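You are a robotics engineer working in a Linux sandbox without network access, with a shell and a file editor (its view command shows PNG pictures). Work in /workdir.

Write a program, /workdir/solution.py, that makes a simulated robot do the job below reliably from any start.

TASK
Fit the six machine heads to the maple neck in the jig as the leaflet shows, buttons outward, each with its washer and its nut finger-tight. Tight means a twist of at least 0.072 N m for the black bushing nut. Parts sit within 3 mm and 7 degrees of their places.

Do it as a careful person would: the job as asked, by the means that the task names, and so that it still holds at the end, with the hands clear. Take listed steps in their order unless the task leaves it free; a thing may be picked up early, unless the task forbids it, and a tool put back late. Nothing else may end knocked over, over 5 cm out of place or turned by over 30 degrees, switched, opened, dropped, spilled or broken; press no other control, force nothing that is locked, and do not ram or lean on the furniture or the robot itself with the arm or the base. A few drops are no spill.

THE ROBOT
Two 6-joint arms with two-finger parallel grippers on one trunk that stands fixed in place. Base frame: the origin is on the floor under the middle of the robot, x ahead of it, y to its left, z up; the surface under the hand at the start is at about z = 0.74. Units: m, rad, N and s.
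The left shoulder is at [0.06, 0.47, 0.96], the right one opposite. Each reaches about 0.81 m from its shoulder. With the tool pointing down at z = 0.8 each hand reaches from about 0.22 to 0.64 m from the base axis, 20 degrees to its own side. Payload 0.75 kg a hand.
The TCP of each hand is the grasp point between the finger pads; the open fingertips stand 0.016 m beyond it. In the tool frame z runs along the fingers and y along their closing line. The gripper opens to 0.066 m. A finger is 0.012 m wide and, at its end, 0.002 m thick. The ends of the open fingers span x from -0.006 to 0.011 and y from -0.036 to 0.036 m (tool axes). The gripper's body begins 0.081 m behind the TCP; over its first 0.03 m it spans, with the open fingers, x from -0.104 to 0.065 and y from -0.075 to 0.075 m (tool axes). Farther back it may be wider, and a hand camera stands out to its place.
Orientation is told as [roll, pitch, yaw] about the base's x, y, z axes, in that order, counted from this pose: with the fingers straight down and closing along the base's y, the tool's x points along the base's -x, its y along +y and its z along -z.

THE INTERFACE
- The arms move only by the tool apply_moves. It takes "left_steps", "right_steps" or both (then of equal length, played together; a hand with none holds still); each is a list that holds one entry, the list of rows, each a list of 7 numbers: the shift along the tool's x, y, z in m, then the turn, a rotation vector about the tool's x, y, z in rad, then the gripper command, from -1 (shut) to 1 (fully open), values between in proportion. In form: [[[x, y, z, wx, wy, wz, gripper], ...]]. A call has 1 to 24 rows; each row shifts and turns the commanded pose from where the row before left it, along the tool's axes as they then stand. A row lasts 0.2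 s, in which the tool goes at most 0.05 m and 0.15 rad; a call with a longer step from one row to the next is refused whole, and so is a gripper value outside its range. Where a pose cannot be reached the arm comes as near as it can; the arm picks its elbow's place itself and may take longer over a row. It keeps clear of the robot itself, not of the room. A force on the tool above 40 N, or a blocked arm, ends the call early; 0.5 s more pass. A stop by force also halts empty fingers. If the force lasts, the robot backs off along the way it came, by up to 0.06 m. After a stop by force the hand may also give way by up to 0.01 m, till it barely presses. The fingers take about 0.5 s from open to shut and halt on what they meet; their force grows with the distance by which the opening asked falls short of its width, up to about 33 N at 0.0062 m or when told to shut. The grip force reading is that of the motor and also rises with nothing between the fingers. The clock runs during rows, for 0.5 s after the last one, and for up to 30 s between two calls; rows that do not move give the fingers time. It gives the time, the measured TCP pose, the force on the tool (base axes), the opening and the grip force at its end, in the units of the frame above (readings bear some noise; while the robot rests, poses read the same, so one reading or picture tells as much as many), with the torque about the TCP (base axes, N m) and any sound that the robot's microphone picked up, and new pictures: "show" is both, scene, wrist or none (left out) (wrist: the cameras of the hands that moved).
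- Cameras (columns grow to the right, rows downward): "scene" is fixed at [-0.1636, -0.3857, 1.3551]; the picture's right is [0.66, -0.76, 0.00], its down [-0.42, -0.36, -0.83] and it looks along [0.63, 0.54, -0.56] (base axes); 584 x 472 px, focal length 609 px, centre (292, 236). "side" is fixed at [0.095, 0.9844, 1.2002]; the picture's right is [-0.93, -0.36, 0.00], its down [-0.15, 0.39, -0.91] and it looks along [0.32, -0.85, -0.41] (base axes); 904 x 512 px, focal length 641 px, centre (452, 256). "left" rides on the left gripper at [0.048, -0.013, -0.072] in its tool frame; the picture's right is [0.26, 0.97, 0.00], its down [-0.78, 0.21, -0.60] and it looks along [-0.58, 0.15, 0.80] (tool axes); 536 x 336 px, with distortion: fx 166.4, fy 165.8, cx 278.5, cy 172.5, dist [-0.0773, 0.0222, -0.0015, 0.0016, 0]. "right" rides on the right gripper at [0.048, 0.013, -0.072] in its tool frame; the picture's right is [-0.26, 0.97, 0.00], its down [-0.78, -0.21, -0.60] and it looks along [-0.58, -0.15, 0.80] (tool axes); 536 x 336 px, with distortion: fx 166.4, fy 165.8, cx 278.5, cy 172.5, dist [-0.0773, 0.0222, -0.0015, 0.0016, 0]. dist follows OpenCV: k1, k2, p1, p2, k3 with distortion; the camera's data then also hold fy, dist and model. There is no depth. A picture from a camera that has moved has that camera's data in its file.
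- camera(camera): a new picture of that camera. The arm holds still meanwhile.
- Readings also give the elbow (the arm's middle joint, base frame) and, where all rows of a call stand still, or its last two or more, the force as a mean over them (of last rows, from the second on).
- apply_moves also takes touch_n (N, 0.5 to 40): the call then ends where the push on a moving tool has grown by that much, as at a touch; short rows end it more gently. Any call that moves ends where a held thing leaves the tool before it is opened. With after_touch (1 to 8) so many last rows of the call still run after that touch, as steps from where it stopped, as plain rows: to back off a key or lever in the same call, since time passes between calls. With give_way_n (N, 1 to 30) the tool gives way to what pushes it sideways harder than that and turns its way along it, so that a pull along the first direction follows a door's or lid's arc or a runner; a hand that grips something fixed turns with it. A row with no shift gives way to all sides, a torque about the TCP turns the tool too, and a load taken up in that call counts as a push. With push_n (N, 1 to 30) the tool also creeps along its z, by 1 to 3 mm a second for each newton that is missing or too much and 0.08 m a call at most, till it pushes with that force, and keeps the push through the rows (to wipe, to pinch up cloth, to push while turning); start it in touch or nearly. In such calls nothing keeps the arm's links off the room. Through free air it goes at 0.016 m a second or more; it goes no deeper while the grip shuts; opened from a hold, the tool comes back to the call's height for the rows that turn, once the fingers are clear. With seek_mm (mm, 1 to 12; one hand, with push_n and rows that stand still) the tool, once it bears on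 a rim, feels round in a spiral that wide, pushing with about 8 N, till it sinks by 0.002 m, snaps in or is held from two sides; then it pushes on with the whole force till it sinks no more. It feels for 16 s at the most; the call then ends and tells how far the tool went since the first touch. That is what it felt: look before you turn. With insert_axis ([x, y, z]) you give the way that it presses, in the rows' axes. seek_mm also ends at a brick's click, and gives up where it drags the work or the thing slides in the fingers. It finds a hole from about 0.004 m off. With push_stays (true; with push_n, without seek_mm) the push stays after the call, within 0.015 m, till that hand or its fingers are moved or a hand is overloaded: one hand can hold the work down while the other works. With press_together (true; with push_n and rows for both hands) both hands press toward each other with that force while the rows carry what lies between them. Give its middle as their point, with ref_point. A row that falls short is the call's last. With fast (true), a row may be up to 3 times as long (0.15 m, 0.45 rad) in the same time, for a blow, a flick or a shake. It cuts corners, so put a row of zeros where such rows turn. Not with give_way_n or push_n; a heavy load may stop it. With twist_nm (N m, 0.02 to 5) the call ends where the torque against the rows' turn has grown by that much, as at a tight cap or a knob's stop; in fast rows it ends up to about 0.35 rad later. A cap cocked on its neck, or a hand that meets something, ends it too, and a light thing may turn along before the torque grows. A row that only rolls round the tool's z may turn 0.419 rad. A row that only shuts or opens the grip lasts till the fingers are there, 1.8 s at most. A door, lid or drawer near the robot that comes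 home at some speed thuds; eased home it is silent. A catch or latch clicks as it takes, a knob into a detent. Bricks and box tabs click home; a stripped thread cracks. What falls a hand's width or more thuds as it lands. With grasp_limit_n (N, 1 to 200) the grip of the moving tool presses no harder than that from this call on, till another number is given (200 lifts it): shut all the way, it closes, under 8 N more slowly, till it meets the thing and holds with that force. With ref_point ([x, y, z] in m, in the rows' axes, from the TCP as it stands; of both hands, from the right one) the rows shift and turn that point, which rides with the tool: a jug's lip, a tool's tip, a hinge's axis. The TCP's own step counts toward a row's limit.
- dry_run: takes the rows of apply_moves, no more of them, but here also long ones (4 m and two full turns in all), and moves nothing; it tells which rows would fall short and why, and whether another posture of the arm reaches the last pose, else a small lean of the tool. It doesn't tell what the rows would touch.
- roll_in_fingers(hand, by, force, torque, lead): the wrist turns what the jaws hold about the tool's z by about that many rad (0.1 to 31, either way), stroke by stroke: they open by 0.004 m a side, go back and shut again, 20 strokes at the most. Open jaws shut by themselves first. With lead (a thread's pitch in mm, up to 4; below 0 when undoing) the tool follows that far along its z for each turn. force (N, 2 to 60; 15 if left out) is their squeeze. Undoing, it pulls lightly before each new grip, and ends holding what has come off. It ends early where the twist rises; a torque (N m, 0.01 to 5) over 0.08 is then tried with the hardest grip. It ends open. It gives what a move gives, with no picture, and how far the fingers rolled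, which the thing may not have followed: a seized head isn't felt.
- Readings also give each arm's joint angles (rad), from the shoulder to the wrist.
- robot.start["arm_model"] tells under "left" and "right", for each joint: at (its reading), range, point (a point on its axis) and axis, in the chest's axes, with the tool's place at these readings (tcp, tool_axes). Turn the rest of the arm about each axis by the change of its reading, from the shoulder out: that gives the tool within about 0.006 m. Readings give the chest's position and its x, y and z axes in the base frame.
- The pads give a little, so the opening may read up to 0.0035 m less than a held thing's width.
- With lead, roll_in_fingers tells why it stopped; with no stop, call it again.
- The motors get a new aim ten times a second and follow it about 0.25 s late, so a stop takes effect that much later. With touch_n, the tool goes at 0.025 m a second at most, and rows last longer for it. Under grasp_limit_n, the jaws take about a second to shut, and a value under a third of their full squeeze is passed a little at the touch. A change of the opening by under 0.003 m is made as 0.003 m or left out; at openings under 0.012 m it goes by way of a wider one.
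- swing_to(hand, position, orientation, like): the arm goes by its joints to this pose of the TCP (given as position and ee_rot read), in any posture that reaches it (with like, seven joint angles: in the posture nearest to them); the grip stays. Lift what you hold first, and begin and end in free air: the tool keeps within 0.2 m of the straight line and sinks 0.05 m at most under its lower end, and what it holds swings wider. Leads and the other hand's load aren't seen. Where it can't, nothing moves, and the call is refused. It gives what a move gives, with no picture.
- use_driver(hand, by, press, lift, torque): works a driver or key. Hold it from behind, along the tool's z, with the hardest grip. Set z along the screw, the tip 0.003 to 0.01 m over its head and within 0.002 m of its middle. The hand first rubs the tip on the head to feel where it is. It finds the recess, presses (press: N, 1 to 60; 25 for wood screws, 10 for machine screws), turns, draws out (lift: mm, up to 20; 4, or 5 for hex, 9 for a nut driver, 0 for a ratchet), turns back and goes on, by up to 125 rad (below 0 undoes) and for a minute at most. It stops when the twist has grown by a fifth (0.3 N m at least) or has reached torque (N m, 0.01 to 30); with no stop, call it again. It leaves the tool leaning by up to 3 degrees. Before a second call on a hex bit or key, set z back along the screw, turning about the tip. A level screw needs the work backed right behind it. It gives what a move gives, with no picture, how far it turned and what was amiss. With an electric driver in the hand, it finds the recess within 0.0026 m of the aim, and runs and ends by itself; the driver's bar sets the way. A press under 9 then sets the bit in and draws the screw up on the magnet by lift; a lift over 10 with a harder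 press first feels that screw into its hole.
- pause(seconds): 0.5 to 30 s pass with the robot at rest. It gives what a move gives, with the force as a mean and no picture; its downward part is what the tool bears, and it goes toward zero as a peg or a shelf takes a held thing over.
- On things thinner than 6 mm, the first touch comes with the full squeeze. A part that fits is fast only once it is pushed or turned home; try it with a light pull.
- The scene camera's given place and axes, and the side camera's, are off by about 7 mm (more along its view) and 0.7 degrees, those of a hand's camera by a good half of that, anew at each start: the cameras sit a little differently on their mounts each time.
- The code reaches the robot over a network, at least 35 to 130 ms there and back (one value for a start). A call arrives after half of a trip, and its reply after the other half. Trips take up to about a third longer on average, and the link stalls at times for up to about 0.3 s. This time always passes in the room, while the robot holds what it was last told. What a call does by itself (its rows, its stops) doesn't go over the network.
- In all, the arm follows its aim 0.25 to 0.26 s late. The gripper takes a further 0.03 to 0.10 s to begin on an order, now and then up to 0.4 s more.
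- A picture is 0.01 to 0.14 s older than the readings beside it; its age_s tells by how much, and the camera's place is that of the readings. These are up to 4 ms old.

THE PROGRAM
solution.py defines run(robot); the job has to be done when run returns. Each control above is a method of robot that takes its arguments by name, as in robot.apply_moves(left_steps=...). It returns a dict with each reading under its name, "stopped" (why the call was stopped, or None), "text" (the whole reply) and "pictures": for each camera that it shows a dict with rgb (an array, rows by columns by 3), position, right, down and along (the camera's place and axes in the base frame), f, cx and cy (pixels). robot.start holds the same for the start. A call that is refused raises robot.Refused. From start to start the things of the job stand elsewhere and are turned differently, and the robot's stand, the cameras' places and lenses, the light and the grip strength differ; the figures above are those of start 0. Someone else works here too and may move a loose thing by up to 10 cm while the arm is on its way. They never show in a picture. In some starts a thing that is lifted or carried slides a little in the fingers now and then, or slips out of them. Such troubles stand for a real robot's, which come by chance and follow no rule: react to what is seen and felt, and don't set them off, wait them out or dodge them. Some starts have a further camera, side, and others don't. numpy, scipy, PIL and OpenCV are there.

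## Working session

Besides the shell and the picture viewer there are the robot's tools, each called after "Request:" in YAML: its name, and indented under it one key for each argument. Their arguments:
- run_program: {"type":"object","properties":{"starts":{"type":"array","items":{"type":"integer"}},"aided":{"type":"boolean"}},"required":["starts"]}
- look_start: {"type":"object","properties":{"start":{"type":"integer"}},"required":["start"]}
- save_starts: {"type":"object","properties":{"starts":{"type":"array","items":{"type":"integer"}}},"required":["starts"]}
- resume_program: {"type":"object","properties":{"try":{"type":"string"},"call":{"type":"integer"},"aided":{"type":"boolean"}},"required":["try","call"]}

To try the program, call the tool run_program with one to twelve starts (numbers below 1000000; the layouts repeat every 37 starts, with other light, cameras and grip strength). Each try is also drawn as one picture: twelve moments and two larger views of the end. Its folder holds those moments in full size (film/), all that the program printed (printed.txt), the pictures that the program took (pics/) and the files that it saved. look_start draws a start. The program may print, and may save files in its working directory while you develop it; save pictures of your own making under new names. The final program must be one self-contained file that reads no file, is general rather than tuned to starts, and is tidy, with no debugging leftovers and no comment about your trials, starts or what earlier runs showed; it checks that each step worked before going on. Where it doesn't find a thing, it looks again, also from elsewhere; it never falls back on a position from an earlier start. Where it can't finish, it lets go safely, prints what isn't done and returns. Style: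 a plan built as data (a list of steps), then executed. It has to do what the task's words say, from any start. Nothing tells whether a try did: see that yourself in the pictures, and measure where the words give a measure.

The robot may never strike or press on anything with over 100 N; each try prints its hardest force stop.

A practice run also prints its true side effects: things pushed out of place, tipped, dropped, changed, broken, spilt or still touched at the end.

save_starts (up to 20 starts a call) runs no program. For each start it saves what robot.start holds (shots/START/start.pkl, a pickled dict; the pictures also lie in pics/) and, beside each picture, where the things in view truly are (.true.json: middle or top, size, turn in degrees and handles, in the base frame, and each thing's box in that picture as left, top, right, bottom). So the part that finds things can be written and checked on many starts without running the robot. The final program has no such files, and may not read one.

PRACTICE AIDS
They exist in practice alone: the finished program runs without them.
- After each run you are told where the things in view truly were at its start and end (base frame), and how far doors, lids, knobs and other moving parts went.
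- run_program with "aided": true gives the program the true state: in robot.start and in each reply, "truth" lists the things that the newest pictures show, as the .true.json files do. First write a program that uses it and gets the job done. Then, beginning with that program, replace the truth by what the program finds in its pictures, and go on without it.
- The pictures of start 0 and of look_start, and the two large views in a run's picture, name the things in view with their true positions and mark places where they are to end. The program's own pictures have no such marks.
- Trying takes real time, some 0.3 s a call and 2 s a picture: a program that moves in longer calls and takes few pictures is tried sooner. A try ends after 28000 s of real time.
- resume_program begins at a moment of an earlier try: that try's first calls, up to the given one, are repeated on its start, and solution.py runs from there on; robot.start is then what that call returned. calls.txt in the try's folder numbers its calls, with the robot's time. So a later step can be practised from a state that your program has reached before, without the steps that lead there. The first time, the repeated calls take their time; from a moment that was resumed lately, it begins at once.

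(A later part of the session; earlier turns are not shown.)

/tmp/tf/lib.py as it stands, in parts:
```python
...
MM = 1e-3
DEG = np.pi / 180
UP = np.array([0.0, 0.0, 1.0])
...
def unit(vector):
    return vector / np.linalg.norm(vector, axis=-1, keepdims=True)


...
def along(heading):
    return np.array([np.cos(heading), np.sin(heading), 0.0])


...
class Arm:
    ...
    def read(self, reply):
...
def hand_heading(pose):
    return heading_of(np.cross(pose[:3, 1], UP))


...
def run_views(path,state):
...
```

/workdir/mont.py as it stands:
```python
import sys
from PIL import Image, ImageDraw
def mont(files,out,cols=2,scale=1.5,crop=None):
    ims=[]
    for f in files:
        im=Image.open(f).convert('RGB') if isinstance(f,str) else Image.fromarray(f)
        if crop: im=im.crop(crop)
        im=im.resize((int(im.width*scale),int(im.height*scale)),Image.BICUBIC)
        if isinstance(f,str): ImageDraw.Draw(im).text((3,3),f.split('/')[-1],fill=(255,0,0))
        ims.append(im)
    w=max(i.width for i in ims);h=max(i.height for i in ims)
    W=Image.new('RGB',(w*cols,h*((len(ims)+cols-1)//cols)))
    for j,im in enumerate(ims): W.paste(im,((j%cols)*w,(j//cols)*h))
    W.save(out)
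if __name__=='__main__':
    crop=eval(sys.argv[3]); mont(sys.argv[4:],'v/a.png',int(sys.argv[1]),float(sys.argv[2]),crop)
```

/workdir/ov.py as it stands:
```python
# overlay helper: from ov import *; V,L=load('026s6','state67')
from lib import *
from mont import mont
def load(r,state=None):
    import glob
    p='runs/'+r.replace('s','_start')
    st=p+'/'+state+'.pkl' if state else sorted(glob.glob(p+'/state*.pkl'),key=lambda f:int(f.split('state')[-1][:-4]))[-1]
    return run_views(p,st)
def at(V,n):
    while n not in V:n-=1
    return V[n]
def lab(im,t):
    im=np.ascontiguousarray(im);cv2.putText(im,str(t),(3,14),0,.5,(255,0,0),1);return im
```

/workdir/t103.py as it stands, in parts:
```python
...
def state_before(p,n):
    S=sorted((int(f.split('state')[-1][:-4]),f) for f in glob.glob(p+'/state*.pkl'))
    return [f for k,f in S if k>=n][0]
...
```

View /workdir/v/a.png

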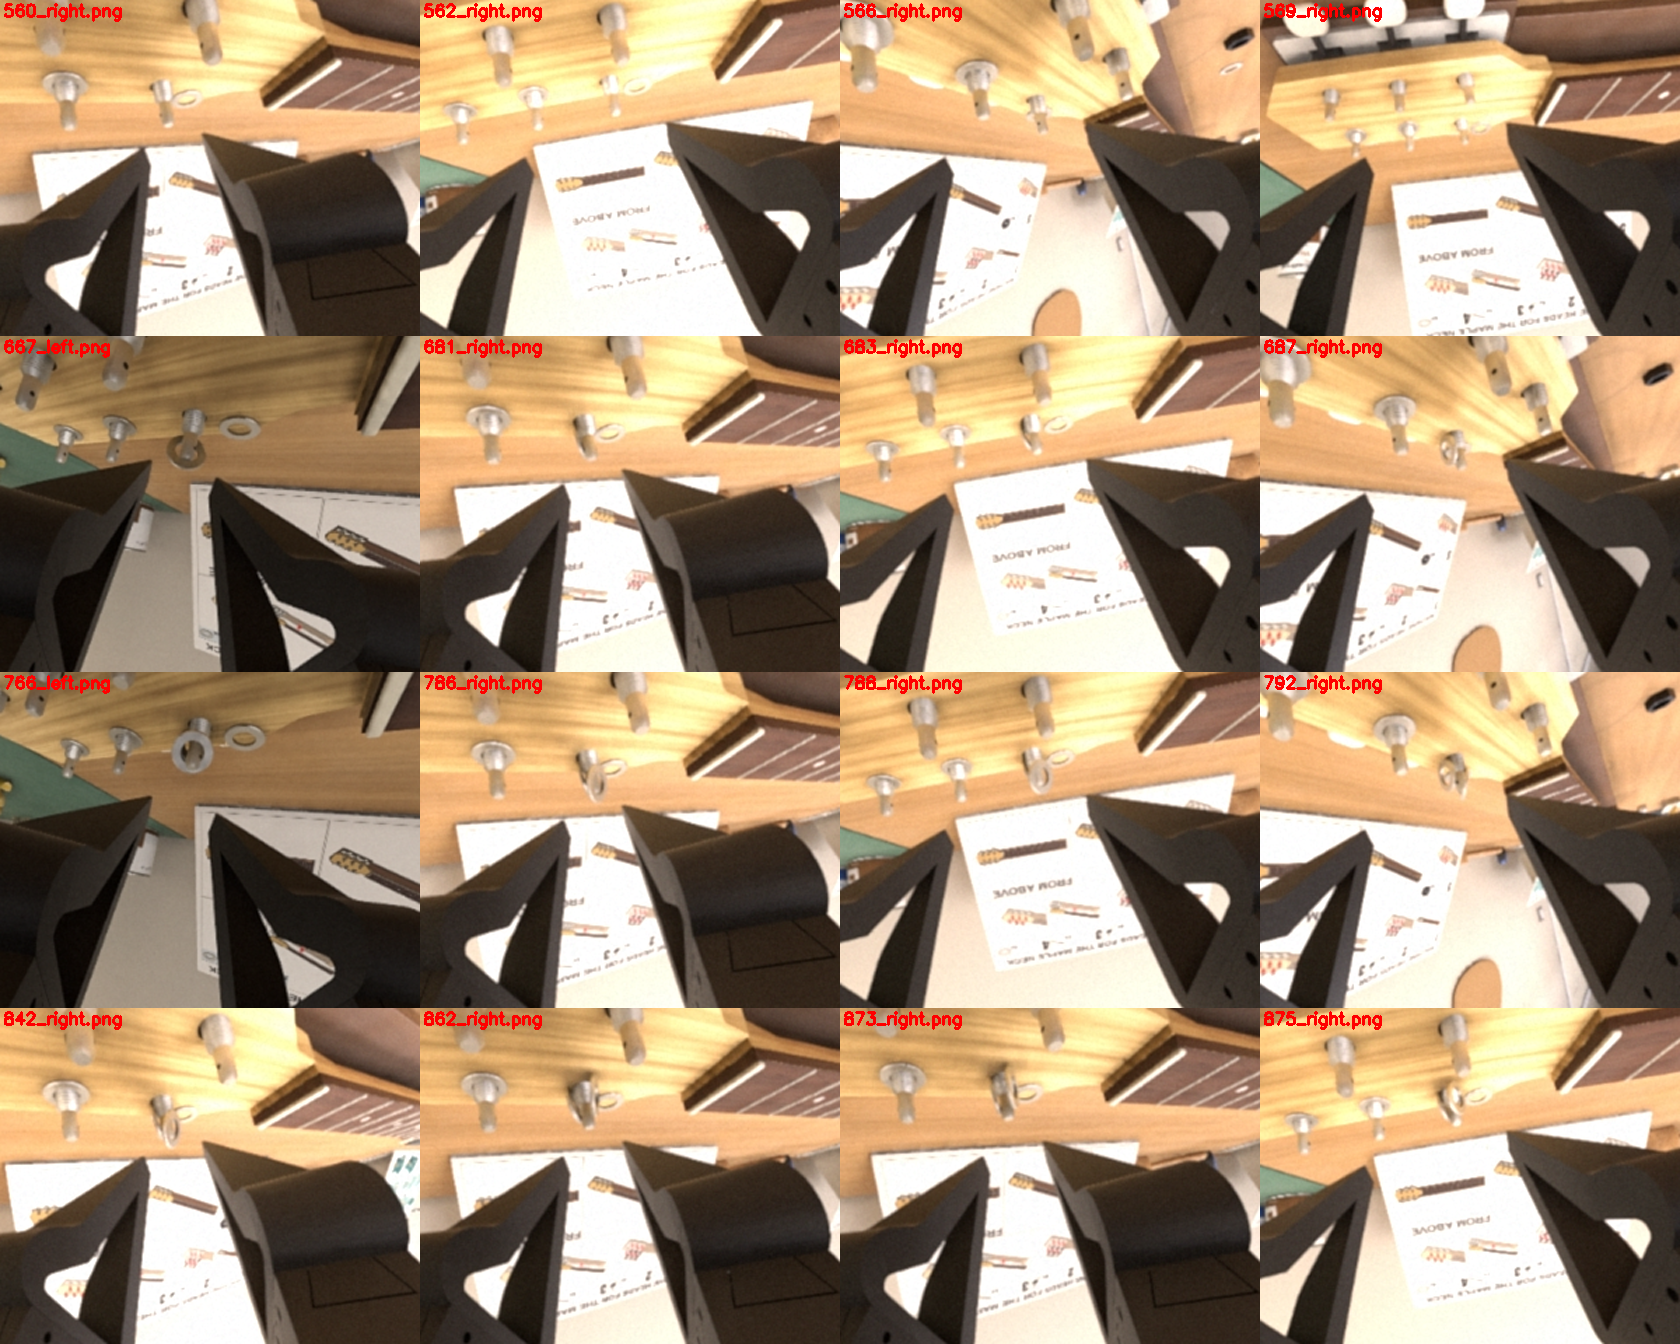

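```bash
cd /workdir && cat > t114.py <<'E'
import re,glob,numpy as np,sys
rows=[]
for f in sorted(glob.glob('runs/03[15]_start*/printed.txt')):
    txt=open(f,errors='ignore').read().replace('np.float64','')
    step=side=None
    for l in txt.split('\n'):
        m=re.search(r'== (fit washer|start nut) (\d)',l)
        if m:step=(m[1],int(m[2]))
        m=re.search(r'carry (\w+) [\d.]+ (left|right) (\d+) (\d+) (-?\d+)',l)
        if m:side=(m[2],int(m[3]),int(m[4])+int(m[5]))
        m=re.search(r'^\[(\d+)\]   in hand (\[[^\]]*\]) (\[[^\]]*\]) \(?([\d.]+)\)? ([\d.]+) (\[[^\]]*\]) \((\[[^\]]*\])',l)
        if m and step:
            est,tr=np.array(eval(m[6])),np.array(eval(m[7]))
            if est[2]>60 and np.linalg.norm(est-tr)<15: rows.append((f.split('/')[1],int(m[1]),step,side,tr-est,float(m[4])))
E=np.array([r[4] for r in rows]);print(len(rows))
for kind in('fit washer','start nut'):
    K=np.array([r[2][0]==kind for r in rows]);med=np.median(E[K],0);print(kind,'median',med,'std',E[K].std(0))
    for r in rows:
        if r[2][0]==kind:
            lay=int(r[0].split('start')[1])%37;e=r[4]-med
            if np.hypot(*e[:2])>1.5 or lay==7 and r[2][1]==3:print('  ',r[0],'layout',lay,r[1],r[2],r[3],np.round(e,1),r[5])
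E
python3 t114.py; sed -n '/^def tru/,/^def /p' devtools.py
```

```text
199
fit washer median [0.2 4.3 0.9] std [3.22474655 4.02555717 0.76608904]
   031_start38 layout 1 335 ('fit washer', 1) ('right', 6, 45) [ 2.9  3.9 -0.6] 0.68
   031_start38 layout 1 371 ('fit washer', 2) ('left', 18, 315) [ 2.4  3.3 -1.2] 0.65
   031_start38 layout 1 396 ('fit washer', 3) ('right', 24, 53) [ 1.2  4.2 -1.1] 0.86
   031_start38 layout 1 423 ('fit washer', 4) ('right', 0, 52) [ 2.8  2.7 -0.5] 0.81
   031_start38 layout 1 448 ('fit washer', 5) ('left', 6, -53) [ 2.3  2.4 -1.2] 0.82
   031_start38 layout 1 472 ('fit washer', 6) ('left', 6, 315) [ 1.6  3.  -1.1] 0.74
   031_start39 layout 2 384 ('fit washer', 2) ('left', 18, 315) [4.  1.  0.2] 0.9
   031_start39 layout 2 427 ('fit washer', 3) ('left', 6, 315) [4.5 0.8 0.7] 0.71
   031_start39 layout 2 454 ('fit washer', 4) ('right', 0, 52) [4.9 1.6 0.2] 0.69
   031_start39 layout 2 481 ('fit washer', 5) ('left', 6, 307) [3.6 0.8 0.3] 0.9
   031_start39 layout 2 510 ('fit washer', 6) ('left', 0, 315) [3.9 0.8 0.3] 0.67
   031_start43 layout 6 484 ('fit washer', 1) ('right', 0, 38) [ 1.3  2.  -0.3] 0.8
   031_start43 layout 6 506 ('fit washer', 2) ('right', 12, 37) [ 1.2  2.5 -0.5] 0.91
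   031_start43 layout 6 527 ('fit washer', 3) ('right', 18, 38) [ 1.6  3.4 -0.6] 0.66
   031_start43 layout 6 570 ('fit washer', 4) ('right', 18, 38) [ 1.6  3.  -1. ] 1.0
   031_start43 layout 6 606 ('fit washer', 5) ('right', 12, 38) [0.1 1.6 1.6] 0.88
   031_start43 layout 6 633 ('fit washer', 6) ('right', 12, 45) [ 1.2  3.5 -0.1] 0.88
   031_start46 layout 9 309 ('fit washer', 1) ('left', 36, 316) [-1.8 -0.   0.1] 0.79
   031_start46 layout 9 366 ('fit washer', 3) ('left', 18, 322) [-1.9 -0.4  0.4] 0.76
   031_start46 layout 9 436 ('fit washer', 5) ('left', 18, 315) [-2.   0.4 -0.1] 0.71
   031_start47 layout 10 312 ('fit washer', 1) ('right', 0, 52) [-3.1 -4.  -0.1] 0.77
   031_start47 layout 10 337 ('fit washer', 2) ('left', 6, 307) [-2.8 -4.2  0.4] 0.72
   031_start47 layout 10 364 ('fit washer', 3) ('left', 0, 307) [-1.9 -4.3  0.6] 0.84
   031_start47 layout 10 392 ('fit washer', 4) ('left', 6, 300) [-2.8 -3.4  0.3] 0.78
   031_start47 layout 10 421 ('fit washer', 5) ('left', 12, 307) [-2.9 -3.6  0.1] 0.9
   031_start47 layout 10 453 ('fit washer', 6) ('left', 12, 308) [-2.9 -3.6  0.5] 0.96
   031_start60 layout 23 433 ('fit washer', 1) ('right', 18, 52) [-5.8 -2.2  1.2] 0.75
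   031_start60 layout 23 488 ('fit washer', 2) ('right', 24, 60) [-5.3 -2.5  0.1] 0.81
   031_start60 layout 23 620 ('fit washer', 3) ('right', 30, 15) [-5.4 -2.4  1. ] 0.85
   031_start60 layout 23 646 ('fit washer', 4) ('right', 18, 37) [-5.3 -2.3  0.2] 0.84
   031_start60 layout 23 673 ('fit washer', 5) ('right', 36, 14) [-5.7 -2.7  0.6] 0.88
   031_start60 layout 23 712 ('fit washer', 6) ('right', 18, 38) [-4.9 -1.9  0.5] 0.96
   031_start63 layout 26 341 ('fit washer', 1) ('right', 0, 45) [ 0.9 -3.7 -0.3] 0.81
   031_start63 layout 26 365 ('fit washer', 2) ('right', 6, 45) [ 2.2 -3.1  0. ] 0.85
   031_start63 layout 26 390 ('fit washer', 3) ('right', 18, 45) [ 2.8 -2.9 -0.6] 0.71
   031_start63 layout 26 416 ('fit washer', 4) ('right', 0, 405) [ 0.6 -3.4  1.1] 0.81
   031_start63 layout 26 474 ('fit washer', 5) ('right', 18, 68) [ 2.4 -2.5  0.4] 0.57
   031_start63 layout 26 509 ('fit washer', 6) ('right', 12, 52) [ 2.4 -2.1 -0.4] 0.9
   031_start67 layout 30 392 ('fit washer', 1) ('right', 0, 38) [ 1.7 -2.5 -0.7] 0.82
   031_start67 layout 30 412 ('fit washer', 2) ('right', 0, 45) [ 1.5 -2.2  0.3] 0.78
   031_start67 layout 30 462 ('fit washer', 3) ('right', 6, 67) [ 1.4 -2.4 -0.5] 0.95
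   031_start67 layout 30 484 ('fit washer', 4) ('right', 0, 45) [ 1.  -2.2  0.1] 0.89
   031_start67 layout 30 505 ('fit washer', 5) ('right', 0, 45) [ 0.8 -1.8  0. ] 0.89
   031_start67 layout 30 546 ('fit washer', 6) ('right', 6, 53) [ 1.4 -1.9 -0.3] 0.75
   031_start69 layout 32 319 ('fit washer', 1) ('left', 12, 315) [-4.7 -3.6 -0.9] 0.8
   031_start69 layout 32 358 ('fit washer', 2) ('left', 6, 338) [-4.4 -2.8 -1. ] 0.87
   031_start69 layout 32 381 ('fit washer', 3) ('left', 0, 315) [-4.  -3.4 -1.3] 0.76
   031_start69 layout 32 402 ('fit washer', 4) ('left', 6, 308) [-4.2 -3.1 -1.8] 0.84
   031_start69 layout 32 425 ('fit washer', 5) ('left', 0, 315) [-4.6 -3.1 -2. ] 0.82
   031_start69 layout 32 437 ('fit washer', 5) ('left', 0, 315) [-4.  -3.  -1.5] 0.84
   031_start69 layout 32 479 ('fit washer', 6) ('left', 12, 315) [-4.2 -2.3 -1.4] 0.79
   035_start101 layout 27 311 ('fit washer', 1) ('right', 30, 37) [0.4 2.8 0.5] 0.94
   035_start101 layout 27 358 ('fit washer', 2) ('left', 36, -37) [ 0.8  2.4 -0.3] 0.69
   035_start101 layout 27 384 ('fit washer', 3) ('left', 30, 322) [0.3 3.  0.4] 0.83
   035_start101 layout 27 416 ('fit washer', 4) ('right', 18, 44) [1.4 4.  0. ] 0.96
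   035_start101 layout 27 464 ('fit washer', 5) ('left', 30, 315) [2.4 1.1 0.6] 0.66
   035_start101 layout 27 533 ('fit washer', 6) ('left', 18, -38) [0.4 2.4 0.5] 0.8
   035_start105 layout 31 292 ('fit washer', 1) ('right', 18, 45) [-5.1  8.  -0.1] 0.71
   035_start105 layout 31 322 ('fit washer', 2) ('right', 30, 45) [-6.7  6.5  0.3] 0.71
   035_start105 layout 31 392 ('fit washer', 3) ('left', 18, 315) [-6.1  7.3  0.2] 0.89
   035_start105 layout 31 425 ('fit washer', 4) ('right', 12, 45) [-4.3  7.6 -0.4] 0.89
   035_start105 layout 31 450 ('fit washer', 5) ('left', 18, 315) [-5.5  6.7  0.2] 0.85
   035_start105 layout 31 491 ('fit washer', 6) ('right', 30, 52) [-6.   7.2 -0.5] 0.67
   035_start110 layout 36 320 ('fit washer', 1) ('right', 30, 37) [ 2.7  6.3 -0.3] 0.91
   035_start110 layout 36 383 ('fit washer', 2) ('left', 36, -37) [ 1.9  5.5 -0.7] 0.81
   035_start110 layout 36 429 ('fit washer', 3) ('left', 30, 300) [ 1.6  6.2 -0.4] 0.85
   035_start110 layout 36 464 ('fit washer', 4) ('right', 18, 45) [ 2.9  5.9 -0.3] 0.94
   035_start110 layout 36 492 ('fit washer', 5) ('right', 30, 45) [0.8 5.  0.4] 0.83
   035_start110 layout 36 535 ('fit washer', 6) ('left', 24, 322) [1.5 5.2 0. ] 0.49
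   035_start110 layout 36 561 ('fit washer', 6) ('left', 18, 300) [ 1.8  6.1 -0.7] 0.79
   035_start77 layout 3 286 ('fit washer', 1) ('right', 0, 44) [-3.3 -8.6  0.5] 0.96
   035_start77 layout 3 318 ('fit washer', 2) ('right', 12, 45) [-3.  -8.   1.1] 0.73
   035_start77 layout 3 341 ('fit washer', 3) ('left', 18, -45) [-1.6 -8.6  0.7] 0.67
   035_start77 layout 3 367 ('fit washer', 4) ('right', 0, 44) [-3.2 -7.7  0.6] 0.84
   035_start77 layout 3 394 ('fit washer', 5) ('left', 18, -52) [-2.4 -7.5 -0.1] 0.59
   035_start77 layout 3 437 ('fit washer', 6) ('left', 6, 307) [-1.8 -7.5  0.4] 0.84
   035_start81 layout 7 487 ('fit washer', 1) ('right', 30, 30) [-1.8 -0.9  0. ] 0.95
   035_start81 layout 7 512 ('fit washer', 2) ('right', 42, 397) [-1.3 -1.3  0. ] 0.86
   035_start81 layout 7 537 ('fit washer', 3) ('right', 48, 398) [ 0.4  0.6 -0.8] 0.81
   035_start85 layout 11 421 ('fit washer', 2) ('right', 18, 45) [ 1.8  2.9 -1.1] 0.74
   035_start85 layout 11 449 ('fit washer', 3) ('left', 24, 315) [ 2.5  3.1 -0.9] 0.87
   035_start85 layout 11 513 ('fit washer', 4) ('right', 0, 45) [ 2.   2.8 -1. ] 0.79
   035_start85 layout 11 552 ('fit washer', 5) ('right', 12, 45) [ 2.5  2.3 -1.5] 0.79
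   035_start85 layout 11 604 ('fit washer', 6) ('left', 18, 315) [ 1.5  2.  -0.8] 0.91
   035_start86 layout 12 388 ('fit washer', 1) ('right', 0, 37) [-0.1  1.8 -0.5] 0.81
   035_start86 layout 12 408 ('fit washer', 2) ('right', 6, 37) [0.  1.6 0.4] 0.8
   035_start86 layout 12 453 ('fit washer', 3) ('right', 18, 61) [-0.4  1.5  0.1] 0.87
   035_start86 layout 12 475 ('fit washer', 4) ('right', 18, 38) [0.7 2.1 0.2] 0.98
   035_start86 layout 12 579 ('fit washer', 6) ('right', 6, 45) [ 0.   2.2 -0.2] 0.74
   035_start90 layout 16 276 ('fit washer', 1) ('right', 12, 53) [-2.4  3.8  0.1] 0.78
   035_start90 layout 16 297 ('fit washer', 2) ('left', 18, 307) [-3.1  2.7  0.4] 0.81
   035_start90 layout 16 331 ('fit washer', 3) ('left', 6, 315) [-2.9  4.   0.5] 0.9
   035_start90 layout 16 360 ('fit washer', 4) ('right', 0, 52) [-2.2  3.4  0.2] 0.73
   035_start90 layout 16 386 ('fit washer', 5) ('left', 6, 307) [-3.2  3.6  0.8] 0.92
   035_start90 layout 16 425 ('fit washer', 6) ('left', 6, 307) [-3.9  4.   1.5] 0.83
   035_start93 layout 19 480 ('fit washer', 1) ('right', 0, 37) [3.5 9.2 1.2] 0.88
   035_start93 layout 19 524 ('fit washer', 2) ('right', 6, 37) [ 3.1  9.1 -0.1] 0.72
   035_start93 layout 19 553 ('fit washer', 3) ('right', 12, 405) [1.7 8.7 0.1] 0.89
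   035_start93 layout 19 584 ('fit washer', 4) ('right', 18, 38) [4.5 8.6 0.6] 0.81
   035_start93 layout 19 625 ('fit washer', 5) ('right', 18, 38) [ 4.7  9.  -0.1] 1.0
   035_start93 layout 19 687 ('fit washer', 6) ('left', 30, -53) [4.9 6.3 1.2] 0.78
   035_start96 layout 22 345 ('fit washer', 1) ('right', 18, 45) [ 8.3 -2.9  1.3] 0.88
   035_start96 layout 22 380 ('fit washer', 2) ('left', 24, 315) [ 7.8 -2.6  1.1] 0.82
   035_start96 layout 22 414 ('fit washer', 3) ('left', 18, -38) [ 7.7 -2.6  1.5] 0.74
   035_start96 layout 22 438 ('fit washer', 4) ('right', 12, 45) [ 7.9 -2.6  1.7] 0.98
   035_start96 layout 22 465 ('fit washer', 5) ('left', 12, 315) [ 8.2 -1.8  0. ] 0.9
   035_start96 layout 22 504 ('fit washer', 6) ('left', 6, 337) [ 8.8 -3.   1. ] 0.7
   035_start99 layout 25 402 ('fit washer', 1) ('right', 30, 37) [-1.5 -6.1 -0.7] 0.85
   035_start99 layout 25 431 ('fit washer', 2) ('left', 36, 316) [-0.4 -6.6 -1.2] 0.95
   035_start99 layout 25 456 ('fit washer', 3) ('left', 24, 323) [-0.  -5.4 -1. ] 0.8
   035_start99 layout 25 481 ('fit washer', 4) ('right', 24, 45) [ 0.  -4.9 -1.3] 0.91
   035_start99 layout 25 508 ('fit washer', 5) ('left', 24, 315) [ 0.1 -5.9 -1.1] 0.93
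   035_start99 layout 25 551 ('fit washer', 6) ('left', 18, 315) [-0.4 -4.3 -0.1] 0.84
start nut median [0.3 4.3 3.4] std [3.37106741 3.88611081 0.75718323]
   031_start38 layout 1 978 ('start nut', 3) ('left', 6, 360) [ 2.1  3.  -0.5] 1.0
   031_start38 layout 1 1161 ('start nut', 4) ('left', 18, -23) [ 2.8  2.3 -0.8] 1.0
   031_start38 layout 1 1533 ('start nut', 6) ('left', 0, 360) [ 1.4  3.2 -0.8] 1.0
   031_start39 layout 2 556 ('start nut', 1) ('right', 12, 90) [4.4 1.  1.1] 0.86
   031_start39 layout 2 1343 ('start nut', 5) ('left', 6, 352) [4.6 1.2 0.9] 0.9
   031_start39 layout 2 1514 ('start nut', 6) ('left', 0, 360) [3.3 1.5 0.9] 1.0
   031_start43 layout 6 1216 ('start nut', 4) ('right', 24, 82) [0.7 2.6 0. ] 1.0
   031_start43 layout 6 1381 ('start nut', 5) ('right', 36, 127) [-0.2  3.1 -0.3] 1.0
   031_start43 layout 6 1534 ('start nut', 6) ('left', 36, -23) [ 2.   2.  -0.7] 0.86
   031_start46 layout 9 794 ('start nut', 2) ('left', 30, 352) [-2.7  0.1  0.7] 1.0
   031_start47 layout 10 499 ('start nut', 1) ('right', 0, 98) [-3.4 -3.2 -1.3] 1.0
   031_start47 layout 10 825 ('start nut', 3) ('left', 0, 352) [-1.4 -3.8 -1.4] 0.86
   031_start47 layout 10 975 ('start nut', 4) ('left', 12, 345) [-2.7 -3.5  0.3] 1.0
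   031_start60 layout 23 731 ('start nut', 1) ('right', 18, 75) [-6.6 -3.2  0.9] 0.95
   031_start60 layout 23 1446 ('start nut', 4) ('right', 6, 75) [-5.7 -2.6  0.3] 1.0
   031_start60 layout 23 1755 ('start nut', 6) ('right', 36, 83) [-5.3 -0.8 -0.2] 0.96
   031_start63 layout 26 715 ('start nut', 2) ('right', 12, 90) [ 2.4 -2.8  0.3] 1.0
   031_start63 layout 26 887 ('start nut', 3) ('right', 18, 75) [ 2.6 -3.8  1. ] 1.0
   031_start63 layout 26 1289 ('start nut', 5) ('left', 18, 337) [ 2.4 -2.6  0.1] 1.0
   031_start67 layout 30 571 ('start nut', 1) ('right', 0, 82) [ 1.  -2.1  0.5] 0.84
   031_start67 layout 30 1341 ('start nut', 6) ('left', 24, 338) [ 1.8 -2.5 -0.7] 0.76
   031_start69 layout 32 853 ('start nut', 3) ('left', 0, 360) [-4.3 -3.4 -0.9] 1.0
   031_start69 layout 32 1199 ('start nut', 5) ('left', 6, 360) [-5.2 -3.2 -0.4] 1.0
   031_start69 layout 32 1361 ('start nut', 6) ('left', 0, 360) [-4.5 -2.6 -0.8] 0.95
   035_start101 layout 27 809 ('start nut', 2) ('left', 36, -30) [0.2 3.3 0.1] 1.0
   035_start101 layout 27 1386 ('start nut', 4) ('right', 24, 75) [-0.2  3.1  0.3] 1.0
   035_start101 layout 27 1632 ('start nut', 5) ('left', 30, -15) [0.4 2.8 0.1] 0.5
   035_start101 layout 27 1699 ('start nut', 5) ('right', 30, 75) [-0.5  2.7  0.4] 1.0
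   035_start105 layout 31 1072 ('start nut', 3) ('left', 24, 345) [-6.4  7.8  0.4] 1.0
   035_start105 layout 31 1314 ('start nut', 4) ('right', 12, 90) [-5.1  6.4  0.8] 1.0
   035_start105 layout 31 1739 ('start nut', 6) ('left', 12, 0) [-7.   7.4 -0.5] 0.83
   035_start110 layout 36 595 ('start nut', 1) ('right', 30, 53) [ 2.7  5.6 -0.5] 1.0
   035_start110 layout 36 1493 ('start nut', 4) ('left', 36, -30) [ 2.6  5.7 -0.4] 0.88
   035_start77 layout 3 638 ('start nut', 2) ('right', 12, 90) [-2.9 -8.2 -0.2] 1.0
   035_start77 layout 3 1035 ('start nut', 4) ('right', 0, 89) [-2.8 -7.3  1. ] 1.0
   035_start77 layout 3 1364 ('start nut', 6) ('left', 18, 352) [-1.4 -6.8  0.3] 1.0
   035_start81 layout 7 1230 ('start nut', 3) ('right', 48, 45) [-1.  -0.   0.1] 0.94
   035_start85 layout 11 647 ('start nut', 1) ('right', 12, 82) [ 2.3  2.6 -1.9] 0.95
   035_start85 layout 11 823 ('start nut', 2) ('right', 18, 75) [ 1.3  2.3 -1.2] 0.95
   035_start85 layout 11 1332 ('start nut', 4) ('right', 0, 90) [ 1.5  2.  -0.4] 1.0
   035_start86 layout 12 1181 ('start nut', 4) ('right', 0, 82) [0.2 1.6 0.2] 1.0
   035_start86 layout 12 1510 ('start nut', 6) ('left', 36, -23) [ 0.6  1.6 -0.2] 0.83
   035_start90 layout 16 866 ('start nut', 3) ('left', 12, -8) [-3.4  3.2  1.3] 1.0
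   035_start90 layout 16 1038 ('start nut', 4) ('left', 18, 337) [-3.6  4.   1.5] 1.0
   035_start90 layout 16 1228 ('start nut', 5) ('left', 12, 345) [-3.5  3.3  1.5] 0.94
   035_start93 layout 19 902 ('start nut', 2) ('right', 6, 83) [ 2.8  9.3 -0. ] 1.0
   035_start93 layout 19 1419 ('start nut', 5) ('right', 0, 90) [2.8 8.3 0.2] 1.0
   035_start93 layout 19 1587 ('start nut', 6) ('left', 36, -22) [2.3 9.2 1.5] 0.95
   035_start96 layout 22 1074 ('start nut', 3) ('left', 18, -8) [ 8.9 -2.4  0.7] 1.0
   035_start96 layout 22 1306 ('start nut', 4) ('left', 30, -15) [ 9.9 -2.6  0.1] 0.71
   035_start96 layout 22 1479 ('start nut', 5) ('left', 18, 360) [ 7.4 -1.9  0.1] 0.89
   035_start99 layout 25 1475 ('start nut', 4) ('right', 24, 67) [-0.9 -5.7 -0.8] 1.0
   035_start99 layout 25 1732 ('start nut', 5) ('left', 30, -16) [ 0.  -5.3 -0.9] 1.0
   035_start99 layout 25 1992 ('start nut', 6) ('left', 36, 360) [ 1.1 -5.4 -0.6] 0.91
def true_of(c, T, word, near):
    t = min((t for t in T if word in t['name']), key=lambda t: np.hypot(*(np.array(t['centre'][:2]) - near)))
    return apply(c.arms[0].base, np.array(t['centre']) + [.0007, .0015, .0008]), t['yaw'] * DEG
ROBOT=[None]
def log(*a): print(f"[{getattr(ROBOT[0],'n',0)}]",*a)
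def tru(arm,word,near,r=None,off=(.0007,.0045,.0003)):
    r=r or arm.reply
    try:T=[t for t in things(r) if word in t['name']]
    except Exception: return None
    if not T:return None
    t=min(T,key=lambda t:np.linalg.norm(apply(arm.base,np.array(t['centre'])+off)-near))
    return mm(apply(arm.base,np.array(t['centre'])+off)),t['yaw'],t['tilt']

def dump_views(views):
```

```bash
cd /workdir && cat src/c_view.py; sed -n '50,90p' src/d_partsneck.py
```

```text
# ------------------------------------------------------------------------------------------------ cameras

def finger_corners(width, side, length=0.025):
    """The corners of a finger's end piece, in the frame of the fingertips."""
    corners = []
    for back in (0.0, length):
        inner, outer = width / 2 + 0.095 * back, width / 2 + 1.65 * MM + 0.438 * back
        corners += [[x, side * y, -back] for y in (inner, outer) for x in (4.93 * MM + 0.203 * back, -4.93 * MM - 0.351 * back)]
    return np.array(corners)


def sample(image, pixels):
    if image.ndim == 3:
        return np.stack([sample(layer, pixels) for layer in np.moveaxis(image, -1, 0)], -1)
    return map_coordinates(image, [pixels[..., 1], pixels[..., 0]], order=1, cval=np.nan)


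class View:
    """A picture from a hand's camera, with the pose from which it was taken."""

    def __init__(self, picture, arm):
        self.rgb = np.asarray(picture["rgb"])
        self.focal = np.array([picture["f"], picture.get("fy", picture["f"])])
        self.centre = np.array([picture["cx"], picture["cy"]]) - 0.5
        self.dist = np.array(picture.get("dist", np.zeros(5)), float)
        self.arm, self.q, self.width = arm, arm.q.copy(), arm.width
        self.locate()

    def locate(self):
        self.pose = self.arm.camera_pose(self.q, self.arm.errors, self.arm.base)
        self.tips = self.arm.pose_at(self.q)

    @property
    @functools.lru_cache(maxsize=6)
    def tones(self):
        """Channels in which black, white, bare metal and maple stand out from the bench; a mirror may have any colour."""
        colours = self.rgb + np.float32(12)
        red, green, blue = np.moveaxis(colours, -1, 0)
        return {"black": red + 2 * np.maximum(0, red - 1.12 * blue), "white": blue, "steel": blue / red,
                "maple": (red + green) / 2, "mirror": colours}

    def clear(self):
        """1 where the fingers are not in the way, else 0."""
        mask = np.ones(self.rgb.shape[:2], np.uint8)
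        for side in (-1, 1):
            shape = np.vstack([finger_corners(self.width, side, back) for back in (0.02, 0.045, 0.07)])
            cv2.fillConvexPoly(mask, cv2.convexHull(self.project(apply(self.tips, shape)).astype(np.int32)), 0)
        mask[int(0.8 * len(mask)):] = 0
        return cv2.erode(mask, np.ones((5, 5), np.uint8))

    def sees(self, points):
        ahead = (points - self.pose[:3, 3]) @ self.pose[:3, 2] > 0.02
        return ahead & (np.nan_to_num(sample(self.clear, self.project(points))) > 0.5)

    def project(self, points, pose=None):
        pose = self.pose if pose is None else pose
        local = (np.asarray(points, float) - pose[:3, 3]) @ pose[:3, :3]
        depth = np.maximum(local[..., 2], 1e-4)
        x, y = np.clip(local[..., 0] / depth, -9, 9), np.clip(local[..., 1] / depth, -9, 9)
        k1, k2, p1, p2, k3 = self.dist
        r2 = x * x + y * y
        scale = 1 + r2 * (k1 + r2 * (k2 + r2 * k3))
        bent = [x * scale + 2 * p1 * x * y + p2 * (r2 + 2 * x * x), y * scale + p1 * (r2 + 2 * y * y) + 2 * p2 * x * y]
        return np.clip(np.stack(bent, -1) * self.focal + self.centre, -5000, 5000)

    def from_above(self, image, xs, ys, height):
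        """`image` as it lies on a level plane; rows go with `xs` and columns with `ys`."""
        x, y = np.meshgrid(xs, ys, indexing="ij")
        pixels = self.project(np.stack([x, y, np.full_like(x, height)], -1)).astype(np.float32)
        return cv2.remap(image, pixels[..., 0], pixels[..., 1], cv2.INTER_LINEAR)

    def across(self, points, tangents, outward, pose=None):
        """Where edges of a model lie in the picture, and their outward normals there."""
        pixels = self.project(points, pose)
        way = self.project(points + 1e-4 * tangents, pose) - pixels
        normals = np.c_[way[:, 1], -way[:, 0]] / (np.linalg.norm(way, axis=1, keepdims=True) + 1e-12)
        return pixels, normals * np.sign(np.sum((self.project(points + 1e-4 * outward, pose) - pixels) * normals, 1))[:, None]


def edges(image, pixels, normals, span, sign=1):
    """Near each pixel, the steepest fall of `image` along its normal (`sign` -1: rise; 0: change of colour).

    Gives the places found, the values before and after them, and which of them are sound.
    """
    steps = np.arange(-span - 2, span + 2.01, 0.25)
    values = sample(image, pixels[:, None] + steps[None, :, None] * normals[:, None])
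    sound = np.isfinite(values).reshape(len(pixels), -1).all(1)
    values = np.nan_to_num(values)
    slope = gaussian_filter1d(values, 2.5, axis=1, order=1)
    fall = -sign * slope if sign else np.linalg.norm(slope, axis=-1)
    each, peak = np.arange(len(pixels)), fall[:, 8:-8].argmax(1) + 8
    before, top, after = fall[each, peak - 1], fall[each, peak], fall[each, peak + 1]
    offset = steps[peak] + 0.25 * np.clip(0.5 * (before - after) / np.minimum(before - 2 * top + after, -1e-9), -1, 1)
    sound &= (top >= before) & (top >= after) & (top > 0)
    return pixels + offset[:, None] * normals, values[each, peak - 7], values[each, peak + 7], sound


def refine(misses, start, prior, softness, rounds=3):
    """Robust Gauss-Newton. `prior` is (centre, spread) of the parameters; gives them and their information."""
    values, (centre, spread) = np.array(start, float), prior
    for _ in range(rounds):
        miss = misses(values)
        slopes = np.array([(misses(values + step) - miss) / 1e-6 for step in 1e-6 * np.eye(len(values))]).T
        weighted = slopes.T / (1 + (miss / softness) ** 2) / softness ** 2
        information = weighted @ slopes + np.diag(1 / np.square(spread))
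        values -= np.linalg.solve(information, weighted @ miss + (values - centre) / np.square(spread))
    return values, information


# ------------------------------------------------------------------------------- the plate and calibration

PLATE_SIZE, PLATE_TOP, POCKET_SIZE = np.array([0.090, 0.140]), 0.016, np.array([0.025, 0.021])
POCKETS = [np.array([x, y, 0.0]) for x in (0.024, -0.024) for y in (-0.042, 0.0, 0.042)]


def rectangle(centre, size, count, margin):
    """Points on the sides of a level rectangle, with their outward normals."""
    points, normals = [], []
    for axis, sign, share in itertools.product((0, 1), (-1, 1), np.linspace(-1, 1, count)):
        normal, offset = np.zeros(3), np.zeros(3)
        normal[axis], offset[1 - axis] = sign, share * (size[1 - axis] / 2 - margin)
        points.append(centre + offset + normal * size[axis] / 2)
        normals.append(normal)
    return np.array(points), np.array(normals)


def plate_edges():
    rim = rectangle(np.zeros(3), PLATE_SIZE, 24, 7 * MM)
    holes = [rectangle(pocket, POCKET_SIZE, 6, 3 * MM) for pocket in POCKETS]
    points = np.vstack([rim[0], *[hole[0] for hole in holes]]) + PLATE_TOP * UP
    return points, np.vstack([rim[1], *[-hole[1] for hole in holes]])


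def grainy(image, grain):
    """The image with a fine check laid over it, so that its blank stretches match no pattern."""
    return image.astype(np.float32) + np.indices(image.shape).sum(0).astype(np.float32) % 2 * grain


def spot_plate(view, xs, ys):
    """Search the stretch of bench `xs` by `ys` for the plate; gives the match's score and the plate's frame."""
    step = xs[1] - xs[0]
    flat = view.from_above(view.tones["white"] / np.percentile(view.tones["white"], 99.5), xs, ys, PLATE_TOP)
    flat = grainy(np.maximum(flat, 0.3), 0.02)
    rows, columns = int(0.056 / step), int(0.08 / step)
    grid = np.stack(np.meshgrid(np.arange(-rows, rows + 1), np.arange(-columns, columns + 1), indexing="ij"), -1) * step
    best = (0.0, None)
    for yaw, scale in itertools.product(np.arange(-12, 13, 4) * DEG, (0.93, 1.0, 1.07)):
        local = grid @ rot_z(yaw)[:2, :2] / scale
        white = (np.abs(local) < PLATE_SIZE / 2).all(-1)
        for pocket in POCKETS:
            white &= ~(np.abs(local - pocket[:2]) < POCKET_SIZE / 2).all(-1)
        pattern = cv2.GaussianBlur(white.astype(np.float32), (0, 0), 2 * MM / step)
        _, score, _, (j, i) = cv2.minMaxLoc(cv2.matchTemplate(flat, pattern, cv2.TM_CCOEFF_NORMED))
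        if score > best[0]:
            best = (score, frame([xs[i + rows], ys[j + columns], 0], rot_z(yaw)))
    return best


def fit_plate(view, pose, spans=(6, 4, 3, 2, 2)):
    """The camera's pose from the plate's edges, with its information matrix; None if too few edges fit."""
    points, outward = plate_edges()
    for span in spans:
        pixels, normals = view.across(points, np.cross(outward, UP), outward, pose)
        found, inside, outside, sound = edges(view.tones["white"] - 12, pixels, normals, span)
        white = np.percentile(inside, 80)
        sound &= (inside > 0.7 * white) & (outside < 0.7 * inside) & (outside > 0.15 * white)
        if sound.sum() < 50:
            return None

        def misses(x):
            return np.sum((view.project(points[sound], pose @ twist(x)) - found[sound]) * normals[sound], 1) + x[6]

        spread = np.r_[[0.02] * 3, [0.01 * (7 - span)] * 3, 0.3]
        change, information = refine(misses, np.zeros(7), (np.zeros(7), spread), span / 5)
        agreeing = np.sum(np.abs(misses(change)) < 0.4)
        pose = pose @ twist(change)
    if agreeing < max(50, 0.7 * sound.sum()):
        return None
    return pose, np.linalg.inv(np.linalg.inv(information)[:6, :6] + np.diag(np.r_[[0.15 * MM] * 3, [1e-3] * 3] ** 2))


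def fit_fingers(views):
    """The camera's place on the hand, from the outline of the fingers, with its information matrix."""
    arm = views[0].arm
    mount, values = inverse(TCP_TO_TIPS) @ arm.mount, np.r_[arm.errors[6:12], 0]
    for span in (4, 3, 2, 2):
        pose, outlines = mount @ twist(values), []
        for view, side in itertools.product(views, (-1, 1)):
            corners = finger_corners(view.width, side)
            hull = cv2.convexHull(view.project(corners, pose).astype(np.float32), returnPoints=False).ravel()
            for i, j in zip(hull, np.roll(hull, -1)):
                if min(i, j) < 4:
                    points = np.linspace(corners[i], corners[j], 14)[1:-1]
                    tangents = np.tile(unit(corners[j] - corners[i]), (12, 1))
                    pixels, normals = view.across(points, tangents, points - corners.mean(0), pose)
                    found, inside, outside, sound = edges(view.rgb.max(2).astype(np.float32), pixels, normals, span, -1)
                    sound &= (inside < 85) & (outside - inside > 45)
                    outlines.append((points[sound], found[sound], normals[sound]))
        points, found, normals = map(np.vstack, zip(*outlines))

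        def misses(x):
            return np.sum((views[0].project(points, mount @ twist(x)) - found) * normals, 1) + x[6]

        values, information = refine(misses, values, (np.zeros(7), np.r_[[0.01] * 3, [0.02] * 3, 0.1]), span / 5)
    spread = np.linalg.inv(information)[:6, :6] + np.diag(np.r_[[0.15 * MM] * 3, [2e-3] * 3] ** 2)
    return values[:6], np.linalg.inv(spread)


ERROR_SPREAD = np.r_[[0.015] * 3, [0.04] * 3, [6 * MM] * 3, [0.008] * 3, [0.7 * MM] * 3, [0.006, 0.006, 0.001]]


def calibrate(arms, sightings, mounts):
    """Fit the jig's place and both arms' errors to the `sightings` of the plate and the `mounts` seen."""
    roots = [np.linalg.cholesky(information).T for _, _, information in sightings]

    def unpack(x):
        return inverse(frame(x[:3], rot_z(x[3]))), {arm: x[4 + 18 * i:22 + 18 * i] for i, arm in enumerate(arms)}

    def misses(x):
        base, errors = unpack(x)
        parts = [root @ untwist(inverse(pose) @ view.arm.camera_pose(view.q, errors[view.arm], base))
                 for root, (view, pose, _) in zip(roots, sightings)]
        parts += [np.linalg.cholesky(information).T @ (errors[arm][6:12] - mount) for arm, (mount, information) in mounts.items()]
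        return np.concatenate([*parts, *[errors[arm] / ERROR_SPREAD for arm in arms], [(x[2] - BENCH_Z) / (2 * MM)]])

    jig = inverse(arms[0].base)
    start = np.concatenate([jig[:3, 3], [heading_of(jig[:, 0])], *[arm.errors for arm in arms]])
    for softness in (30.0, 3.0):
        start, _ = refine(misses, start, (start, np.ones(len(start))), softness)
    base, errors = unpack(start)
    for arm in arms:
        arm.base, arm.errors = base, errors[arm]


    x, y = local[..., 0] / MM, local[..., 1] / MM + 20
    near, far = (np.interp(y, *HEADSTOCK[side].T[::-1]) for side in (slice(4, None, -1), slice(4, None)))
    holes = np.min([np.hypot(x - a, y - b) for a, b in HOLES], 0) < 5
    return np.where((x > near) & (x < far) & (y < 105), np.where(holes, -0.5, 1.0), 0.0) - ((np.abs(x) < 22) & (y >= 105))


def spot_neck(views, xs, ys, height):
    """Search for the headstock `height` over the stretch of bench `xs` by `ys`; gives the best match's score and the neck's pose."""
    step, best, top = xs[1] - xs[0], (0.0, np.eye(4)), height + HEADSTOCK_TOP
    rows, columns = int(0.06 / step), int(0.125 / step)
    grid = np.stack(np.meshgrid(np.arange(-rows, rows + 1), np.arange(-columns, columns + 1), indexing="ij"), -1) * step
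    flats = [np.where(view.from_above(view.clear, xs, ys, top), np.log(view.from_above(view.tones["maple"], xs, ys, top) + 1), np.nan)
             for view in views]
    flats = [grainy(np.nan_to_num(flat, nan=np.nanmedian(flat)), 0.05) for flat in flats if np.isfinite(flat).mean() > 0.1]
    for yaw in np.arange(-30, 31, 3) * DEG:
        pattern = cv2.GaussianBlur(headstock_pattern(grid @ rot_z(yaw)[:2, :2]).astype(np.float32), (0, 0), 1.5 * MM / step)
        for flat in flats:
            _, score, _, (j, i) = cv2.minMaxLoc(cv2.matchTemplate(flat, pattern, cv2.TM_CCOEFF_NORMED))
            if score > best[0]:
                best = (score, frame([xs[i + rows], ys[j + columns], height], rot_z(yaw)) @ frame([0, -20 * MM, 0]))
    return best


def fit_neck(views, pose, spread):
    """The neck's pose from its edges, working outward from the headstock."""
    for reach, spans in ((0.15, (4, 3)), (0.3, (4, 3)), (1.0, (4, 3, 2, 1.5))):
        neck = fit_part(views, Part(NECK, pose), spread, spans, axes=pose[:3, :3], trace=functools.partial(neck_outlines, reach=reach))
        pose = neck.pose
    return neck


NECK_TIP, NECK_BALANCE, NECK_WEIGHT = -0.092, 0.265, 6.3


def lying(point, toward, at=0.0):
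    """The neck's pose with its underside running from `point`, which lies `at` along it, toward `toward`."""
    length = unit(np.subtract(toward, point))
    width = unit(np.cross(length, UP))
    return frame(point - at * length, np.array([width, length, np.cross(width, length)]).T)
```

```bash
cd /workdir && cat > t115.py <<'E'
# collect hover views with truth
import re,glob,sys
from ov import *
from t103 import state_before
out=[]
for f in sorted(glob.glob('runs/03[15]_start*/printed.txt'))+sorted(glob.glob('runs/02[5-9]_start7/printed.txt'))+sorted(glob.glob('runs/0[23]*_start17/printed.txt')):
    p=f[:-12];txt=open(f,errors='ignore').read().replace('np.float64','');step=None;rows=[]
    for l in txt.split('\n'):
        m=re.search(r'== (fit washer|start nut) (\d)',l)
        if m:step=(m[1],int(m[2]))
        m=re.search(r'^\[(\d+)\]   in hand (\[[^\]]*\]) (\[[^\]]*\]) \(?([\d.]+)\)? ([\d.]+) (\[[^\]]*\]) \((\[[^\]]*\])',l)
        if m and step:
            est,tr=np.array(eval(m[6])),np.array(eval(m[7]))
            if est[2]>60 and np.linalg.norm(est-tr)<15 and float(m[4])>.6: rows.append((int(m[1]),step,(tr-est)*MM+[0,0,-.0025*(step[0]=='start nut')]))
    if len(rows)<3:continue
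    try:V,L=run_views(p,state_before(p,rows[0][0]))
    except Exception as e:print(p,e);continue
    med=np.median([r[2] for r in rows],0)
    for n,step,e in rows:
        v=V[n];v.arm.robot=None;v.arm.reply=None;v.__dict__.pop('clear',None)
        out.append(dict(run=p[5:],n=n,step=step,e=e-med,view=v))
    del V,L
pickle.dump(out,open('hover.pkl','wb'));print(len(out))
for o in sorted(out,key=lambda o:o['view'].q[2])[:24]:
    v=o['view'];rad=unit((v.tips[:3,3]-v.arm.root)*[1,1,0])
    print(o['run'],o['n'],o['step'],v.arm.side,'elbow',round(v.q[2],2),'radial',round(o['e']@rad*1e3,1),'across',round(o['e']@np.cross(UP,rad)*1e3,1),'z',round(o['e'][2]*1e3,1))
E
timeout 500 python3 t115.py
```

```text
215
031_start54 511 ('fit washer', 6) right elbow 0.57 radial 0.8 across 0.4 z -0.2
027_start17 366 ('fit washer', 1) right elbow 0.6 radial -0.0 across 0.1 z 0.8
030_start17 663 ('fit washer', 6) right elbow 0.6 radial 0.1 across 0.4 z -0.4
031_start54 1463 ('start nut', 5) left elbow 0.61 radial 0.9 across -0.1 z 0.0
035_start85 449 ('fit washer', 3) left elbow 0.61 radial -0.1 across 1.1 z 0.1
026_start17 365 ('fit washer', 1) right elbow 0.61 radial -0.6 across -0.5 z 0.1
035_start81 487 ('fit washer', 1) right elbow 0.61 radial -1.0 across -0.2 z 0.2
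035_start110 561 ('fit washer', 6) left elbow 0.61 radial -0.6 across -0.1 z -0.3
031_start46 331 ('fit washer', 2) left elbow 0.62 radial 0.9 across -0.4 z -0.4
035_start90 386 ('fit washer', 5) left elbow 0.62 radial 0.0 across 0.0 z 0.0
035_start93 553 ('fit washer', 3) right elbow 0.63 radial -1.2 across 0.7 z -0.1
035_start86 408 ('fit washer', 2) right elbow 0.63 radial -0.1 across 0.1 z 0.4
030_start17 1573 ('start nut', 5) left elbow 0.63 radial 2.4 across 1.5 z -1.4
031_start69 319 ('fit washer', 1) left elbow 0.64 radial 0.1 across -0.6 z 0.3
035_start96 465 ('fit washer', 5) left elbow 0.64 radial -0.6 across 0.5 z -1.0
035_start99 456 ('fit washer', 3) left elbow 0.64 radial 0.0 across 0.0 z -0.1
035_start93 902 ('start nut', 2) right elbow 0.64 radial 0.0 across 0.4 z -0.2
035_start101 416 ('fit washer', 4) right elbow 0.64 radial 1.5 across 0.2 z -0.4
035_start94 414 ('fit washer', 4) left elbow 0.64 radial -0.6 across 0.0 z 1.4
031_start47 392 ('fit washer', 4) left elbow 0.65 radial -0.2 across 0.1 z 0.0
035_start96 1479 ('start nut', 5) left elbow 0.65 radial -1.0 across -0.0 z -0.9
035_start77 437 ('fit washer', 6) left elbow 0.65 radial 0.3 across 1.0 z -0.1
035_start101 1699 ('start nut', 5) right elbow 0.65 radial -0.6 across 0.5 z 0.0
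031_start46 366 ('fit washer', 3) left elbow 0.66 radial -0.1 across -0.4 z 0.3
```

```bash
cd /workdir && cat > t116.py <<'E'
from ov import *
O=pickle.load(open('hover.pkl','rb'))
def tilt(o):return np.arccos(-o['view'].tips[2,2])/DEG
def comp(o,e):
    a=along(hand_heading(o['view'].tips));return np.array([e@a,e@np.cross(UP,a),e[2]])*1e3
if __name__=='__main__':
    for lo,hi in((0,10),(10,20),(20,27),(27,33),(33,39),(39,60)):
        E=np.array([comp(o,o['e']) for o in O if lo<=tilt(o)<hi]);print(lo,hi,len(E),E.mean(0).round(2),E.std(0).round(2))
    for o in O:
        if tilt(o)>39 or np.hypot(*o['e'][:2])>.0019:print(o['run'],o['n'],o['step'],o['view'].arm.side,round(tilt(o)),o['view'].q.round(2),comp(o,o['e']).round(1))
E
python3 t116.py; ls -d runs/*_start7 runs/*_start44 | tr '\n' ' '; grep -a -A14 '== fit washer 3' runs/035_start81/printed.txt | sed 's/np.float64//g' | cut -c1-170
```

```text
0 10 65 [-0.  0.  0.] [0.6 0.4 0.5]
10 20 75 [ 0.1 -0.   0. ] [0.7 0.4 0.5]
20 27 24 [ 0.1  0.3 -0. ] [0.4 0.5 0.3]
27 33 25 [0.1 0.1 0.1] [1.2 0.3 0.5]
33 39 21 [ 0.5  0.  -0.2] [0.9 0.4 0.6]
39 60 5 [ 0.4 -0.2 -0.2] [0.8 0.3 0.4]
035_start101 464 ('fit washer', 5) left 31 [ 0.8  0.9  0.9  0.   0.8 -0.1] [2.6 0.2 0.2]
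035_start81 512 ('fit washer', 2) right 42 [ 0.6  1.   0.8  0.   0.6 -0.1] [-0.9 -0.8  0.2]
035_start81 537 ('fit washer', 3) right 48 [ 0.7  1.1  0.7 -0.1  0.5  0.1] [ 1.6 -0.3 -0.6]
035_start81 676 ('fit washer', 6) left 42 [ 0.6  1.1  0.7  0.5  0.7 -0.7] [ 0.8 -0.2 -0.4]
035_start81 1230 ('start nut', 3) right 48 [ 0.7  1.1  0.7  0.2  0.5 -0.2] [0.2 0.  0.3]
035_start81 2476 ('start nut', 6) left 42 [ 0.8  1.   0.8 -0.2  0.6  0.4] [ 0.3  0.1 -0.6]
035_start93 687 ('fit washer', 6) left 30 [ 0.9  1.   0.8 -0.   0.8 -0.1] [ 3.2 -0.2  1. ]
027_start17 438 ('fit washer', 3) left 36 [ 0.7  1.1  0.7 -0.   0.8  0. ] [ 2.3 -0.  -1.3]
030_start17 513 ('fit washer', 2) right 30 [ 0.7  1.   0.8 -0.   0.8  0.1] [-2.   0.6  0.9]
030_start17 1573 ('start nut', 5) left 36 [ 0.9  1.1  0.6 -0.2  0.8  0.4] [ 2.8  0.7 -1.4]
runs/009_start7 runs/026_start7 runs/027_start7 runs/028_start7 runs/029_start7 runs/030_start7 runs/031_start44 [524] == fit washer 3 1081 real 911
[524] carry washer 6.0 right 48 300 98 [-121.9, -140.9, 0.0] [22.0, 42.0, 38.0]
[527]   hover [-0.3, 0.7, -0.0] 1.0 ([-123.1, -137.2, 0.5], 60.0, 0)
[532]   touch [1.0, -0.1, 0.6] [ 1.1 -6.1 -3.4]
[532]   near [0.3, 0.3, -0.0] 0.76
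[533]   gripped 15.8 [5.8, -0.5, -0.1] [5.5, -0.2, 0.3]
[537]   in hand [0.7, 0.1, -0.0] [ 0.  1. -0.] 0.81 15.8 [23.2, 40.9, 75.4] ([23.8, 45.8, 75.5], 149.0, 1)
[544]    swoop 5 [1.7, 0.7, 9.1] [ 0.5 -0.9]
[545]   over [-0.2, -0.9, 53.2] [ 0.  -1.6 -0.9] ([21.8, 45.8, 53.5], 150.0, 1)
[551]   centred [-0.7, -0.4, 51.0] [-0.3 -1.5 -0.5] 15.8 ([21.8, 46.8, 51.5], 150.0, 1)
[554]   steel 11 20 1.4
[554]   on post washer [0.2, -0.9, 38.4] -14 0.9 ([20.8, 44.8, 39.5], 146.0, 0)
 1124 s  fit washer 3: done
[554] == fit washer 4 1124 real 945
[554] carry washer 4.4 right 24 0 38 [-181.3, -1.3, 0.1] [-22.0, -42.0, 38.0]
```

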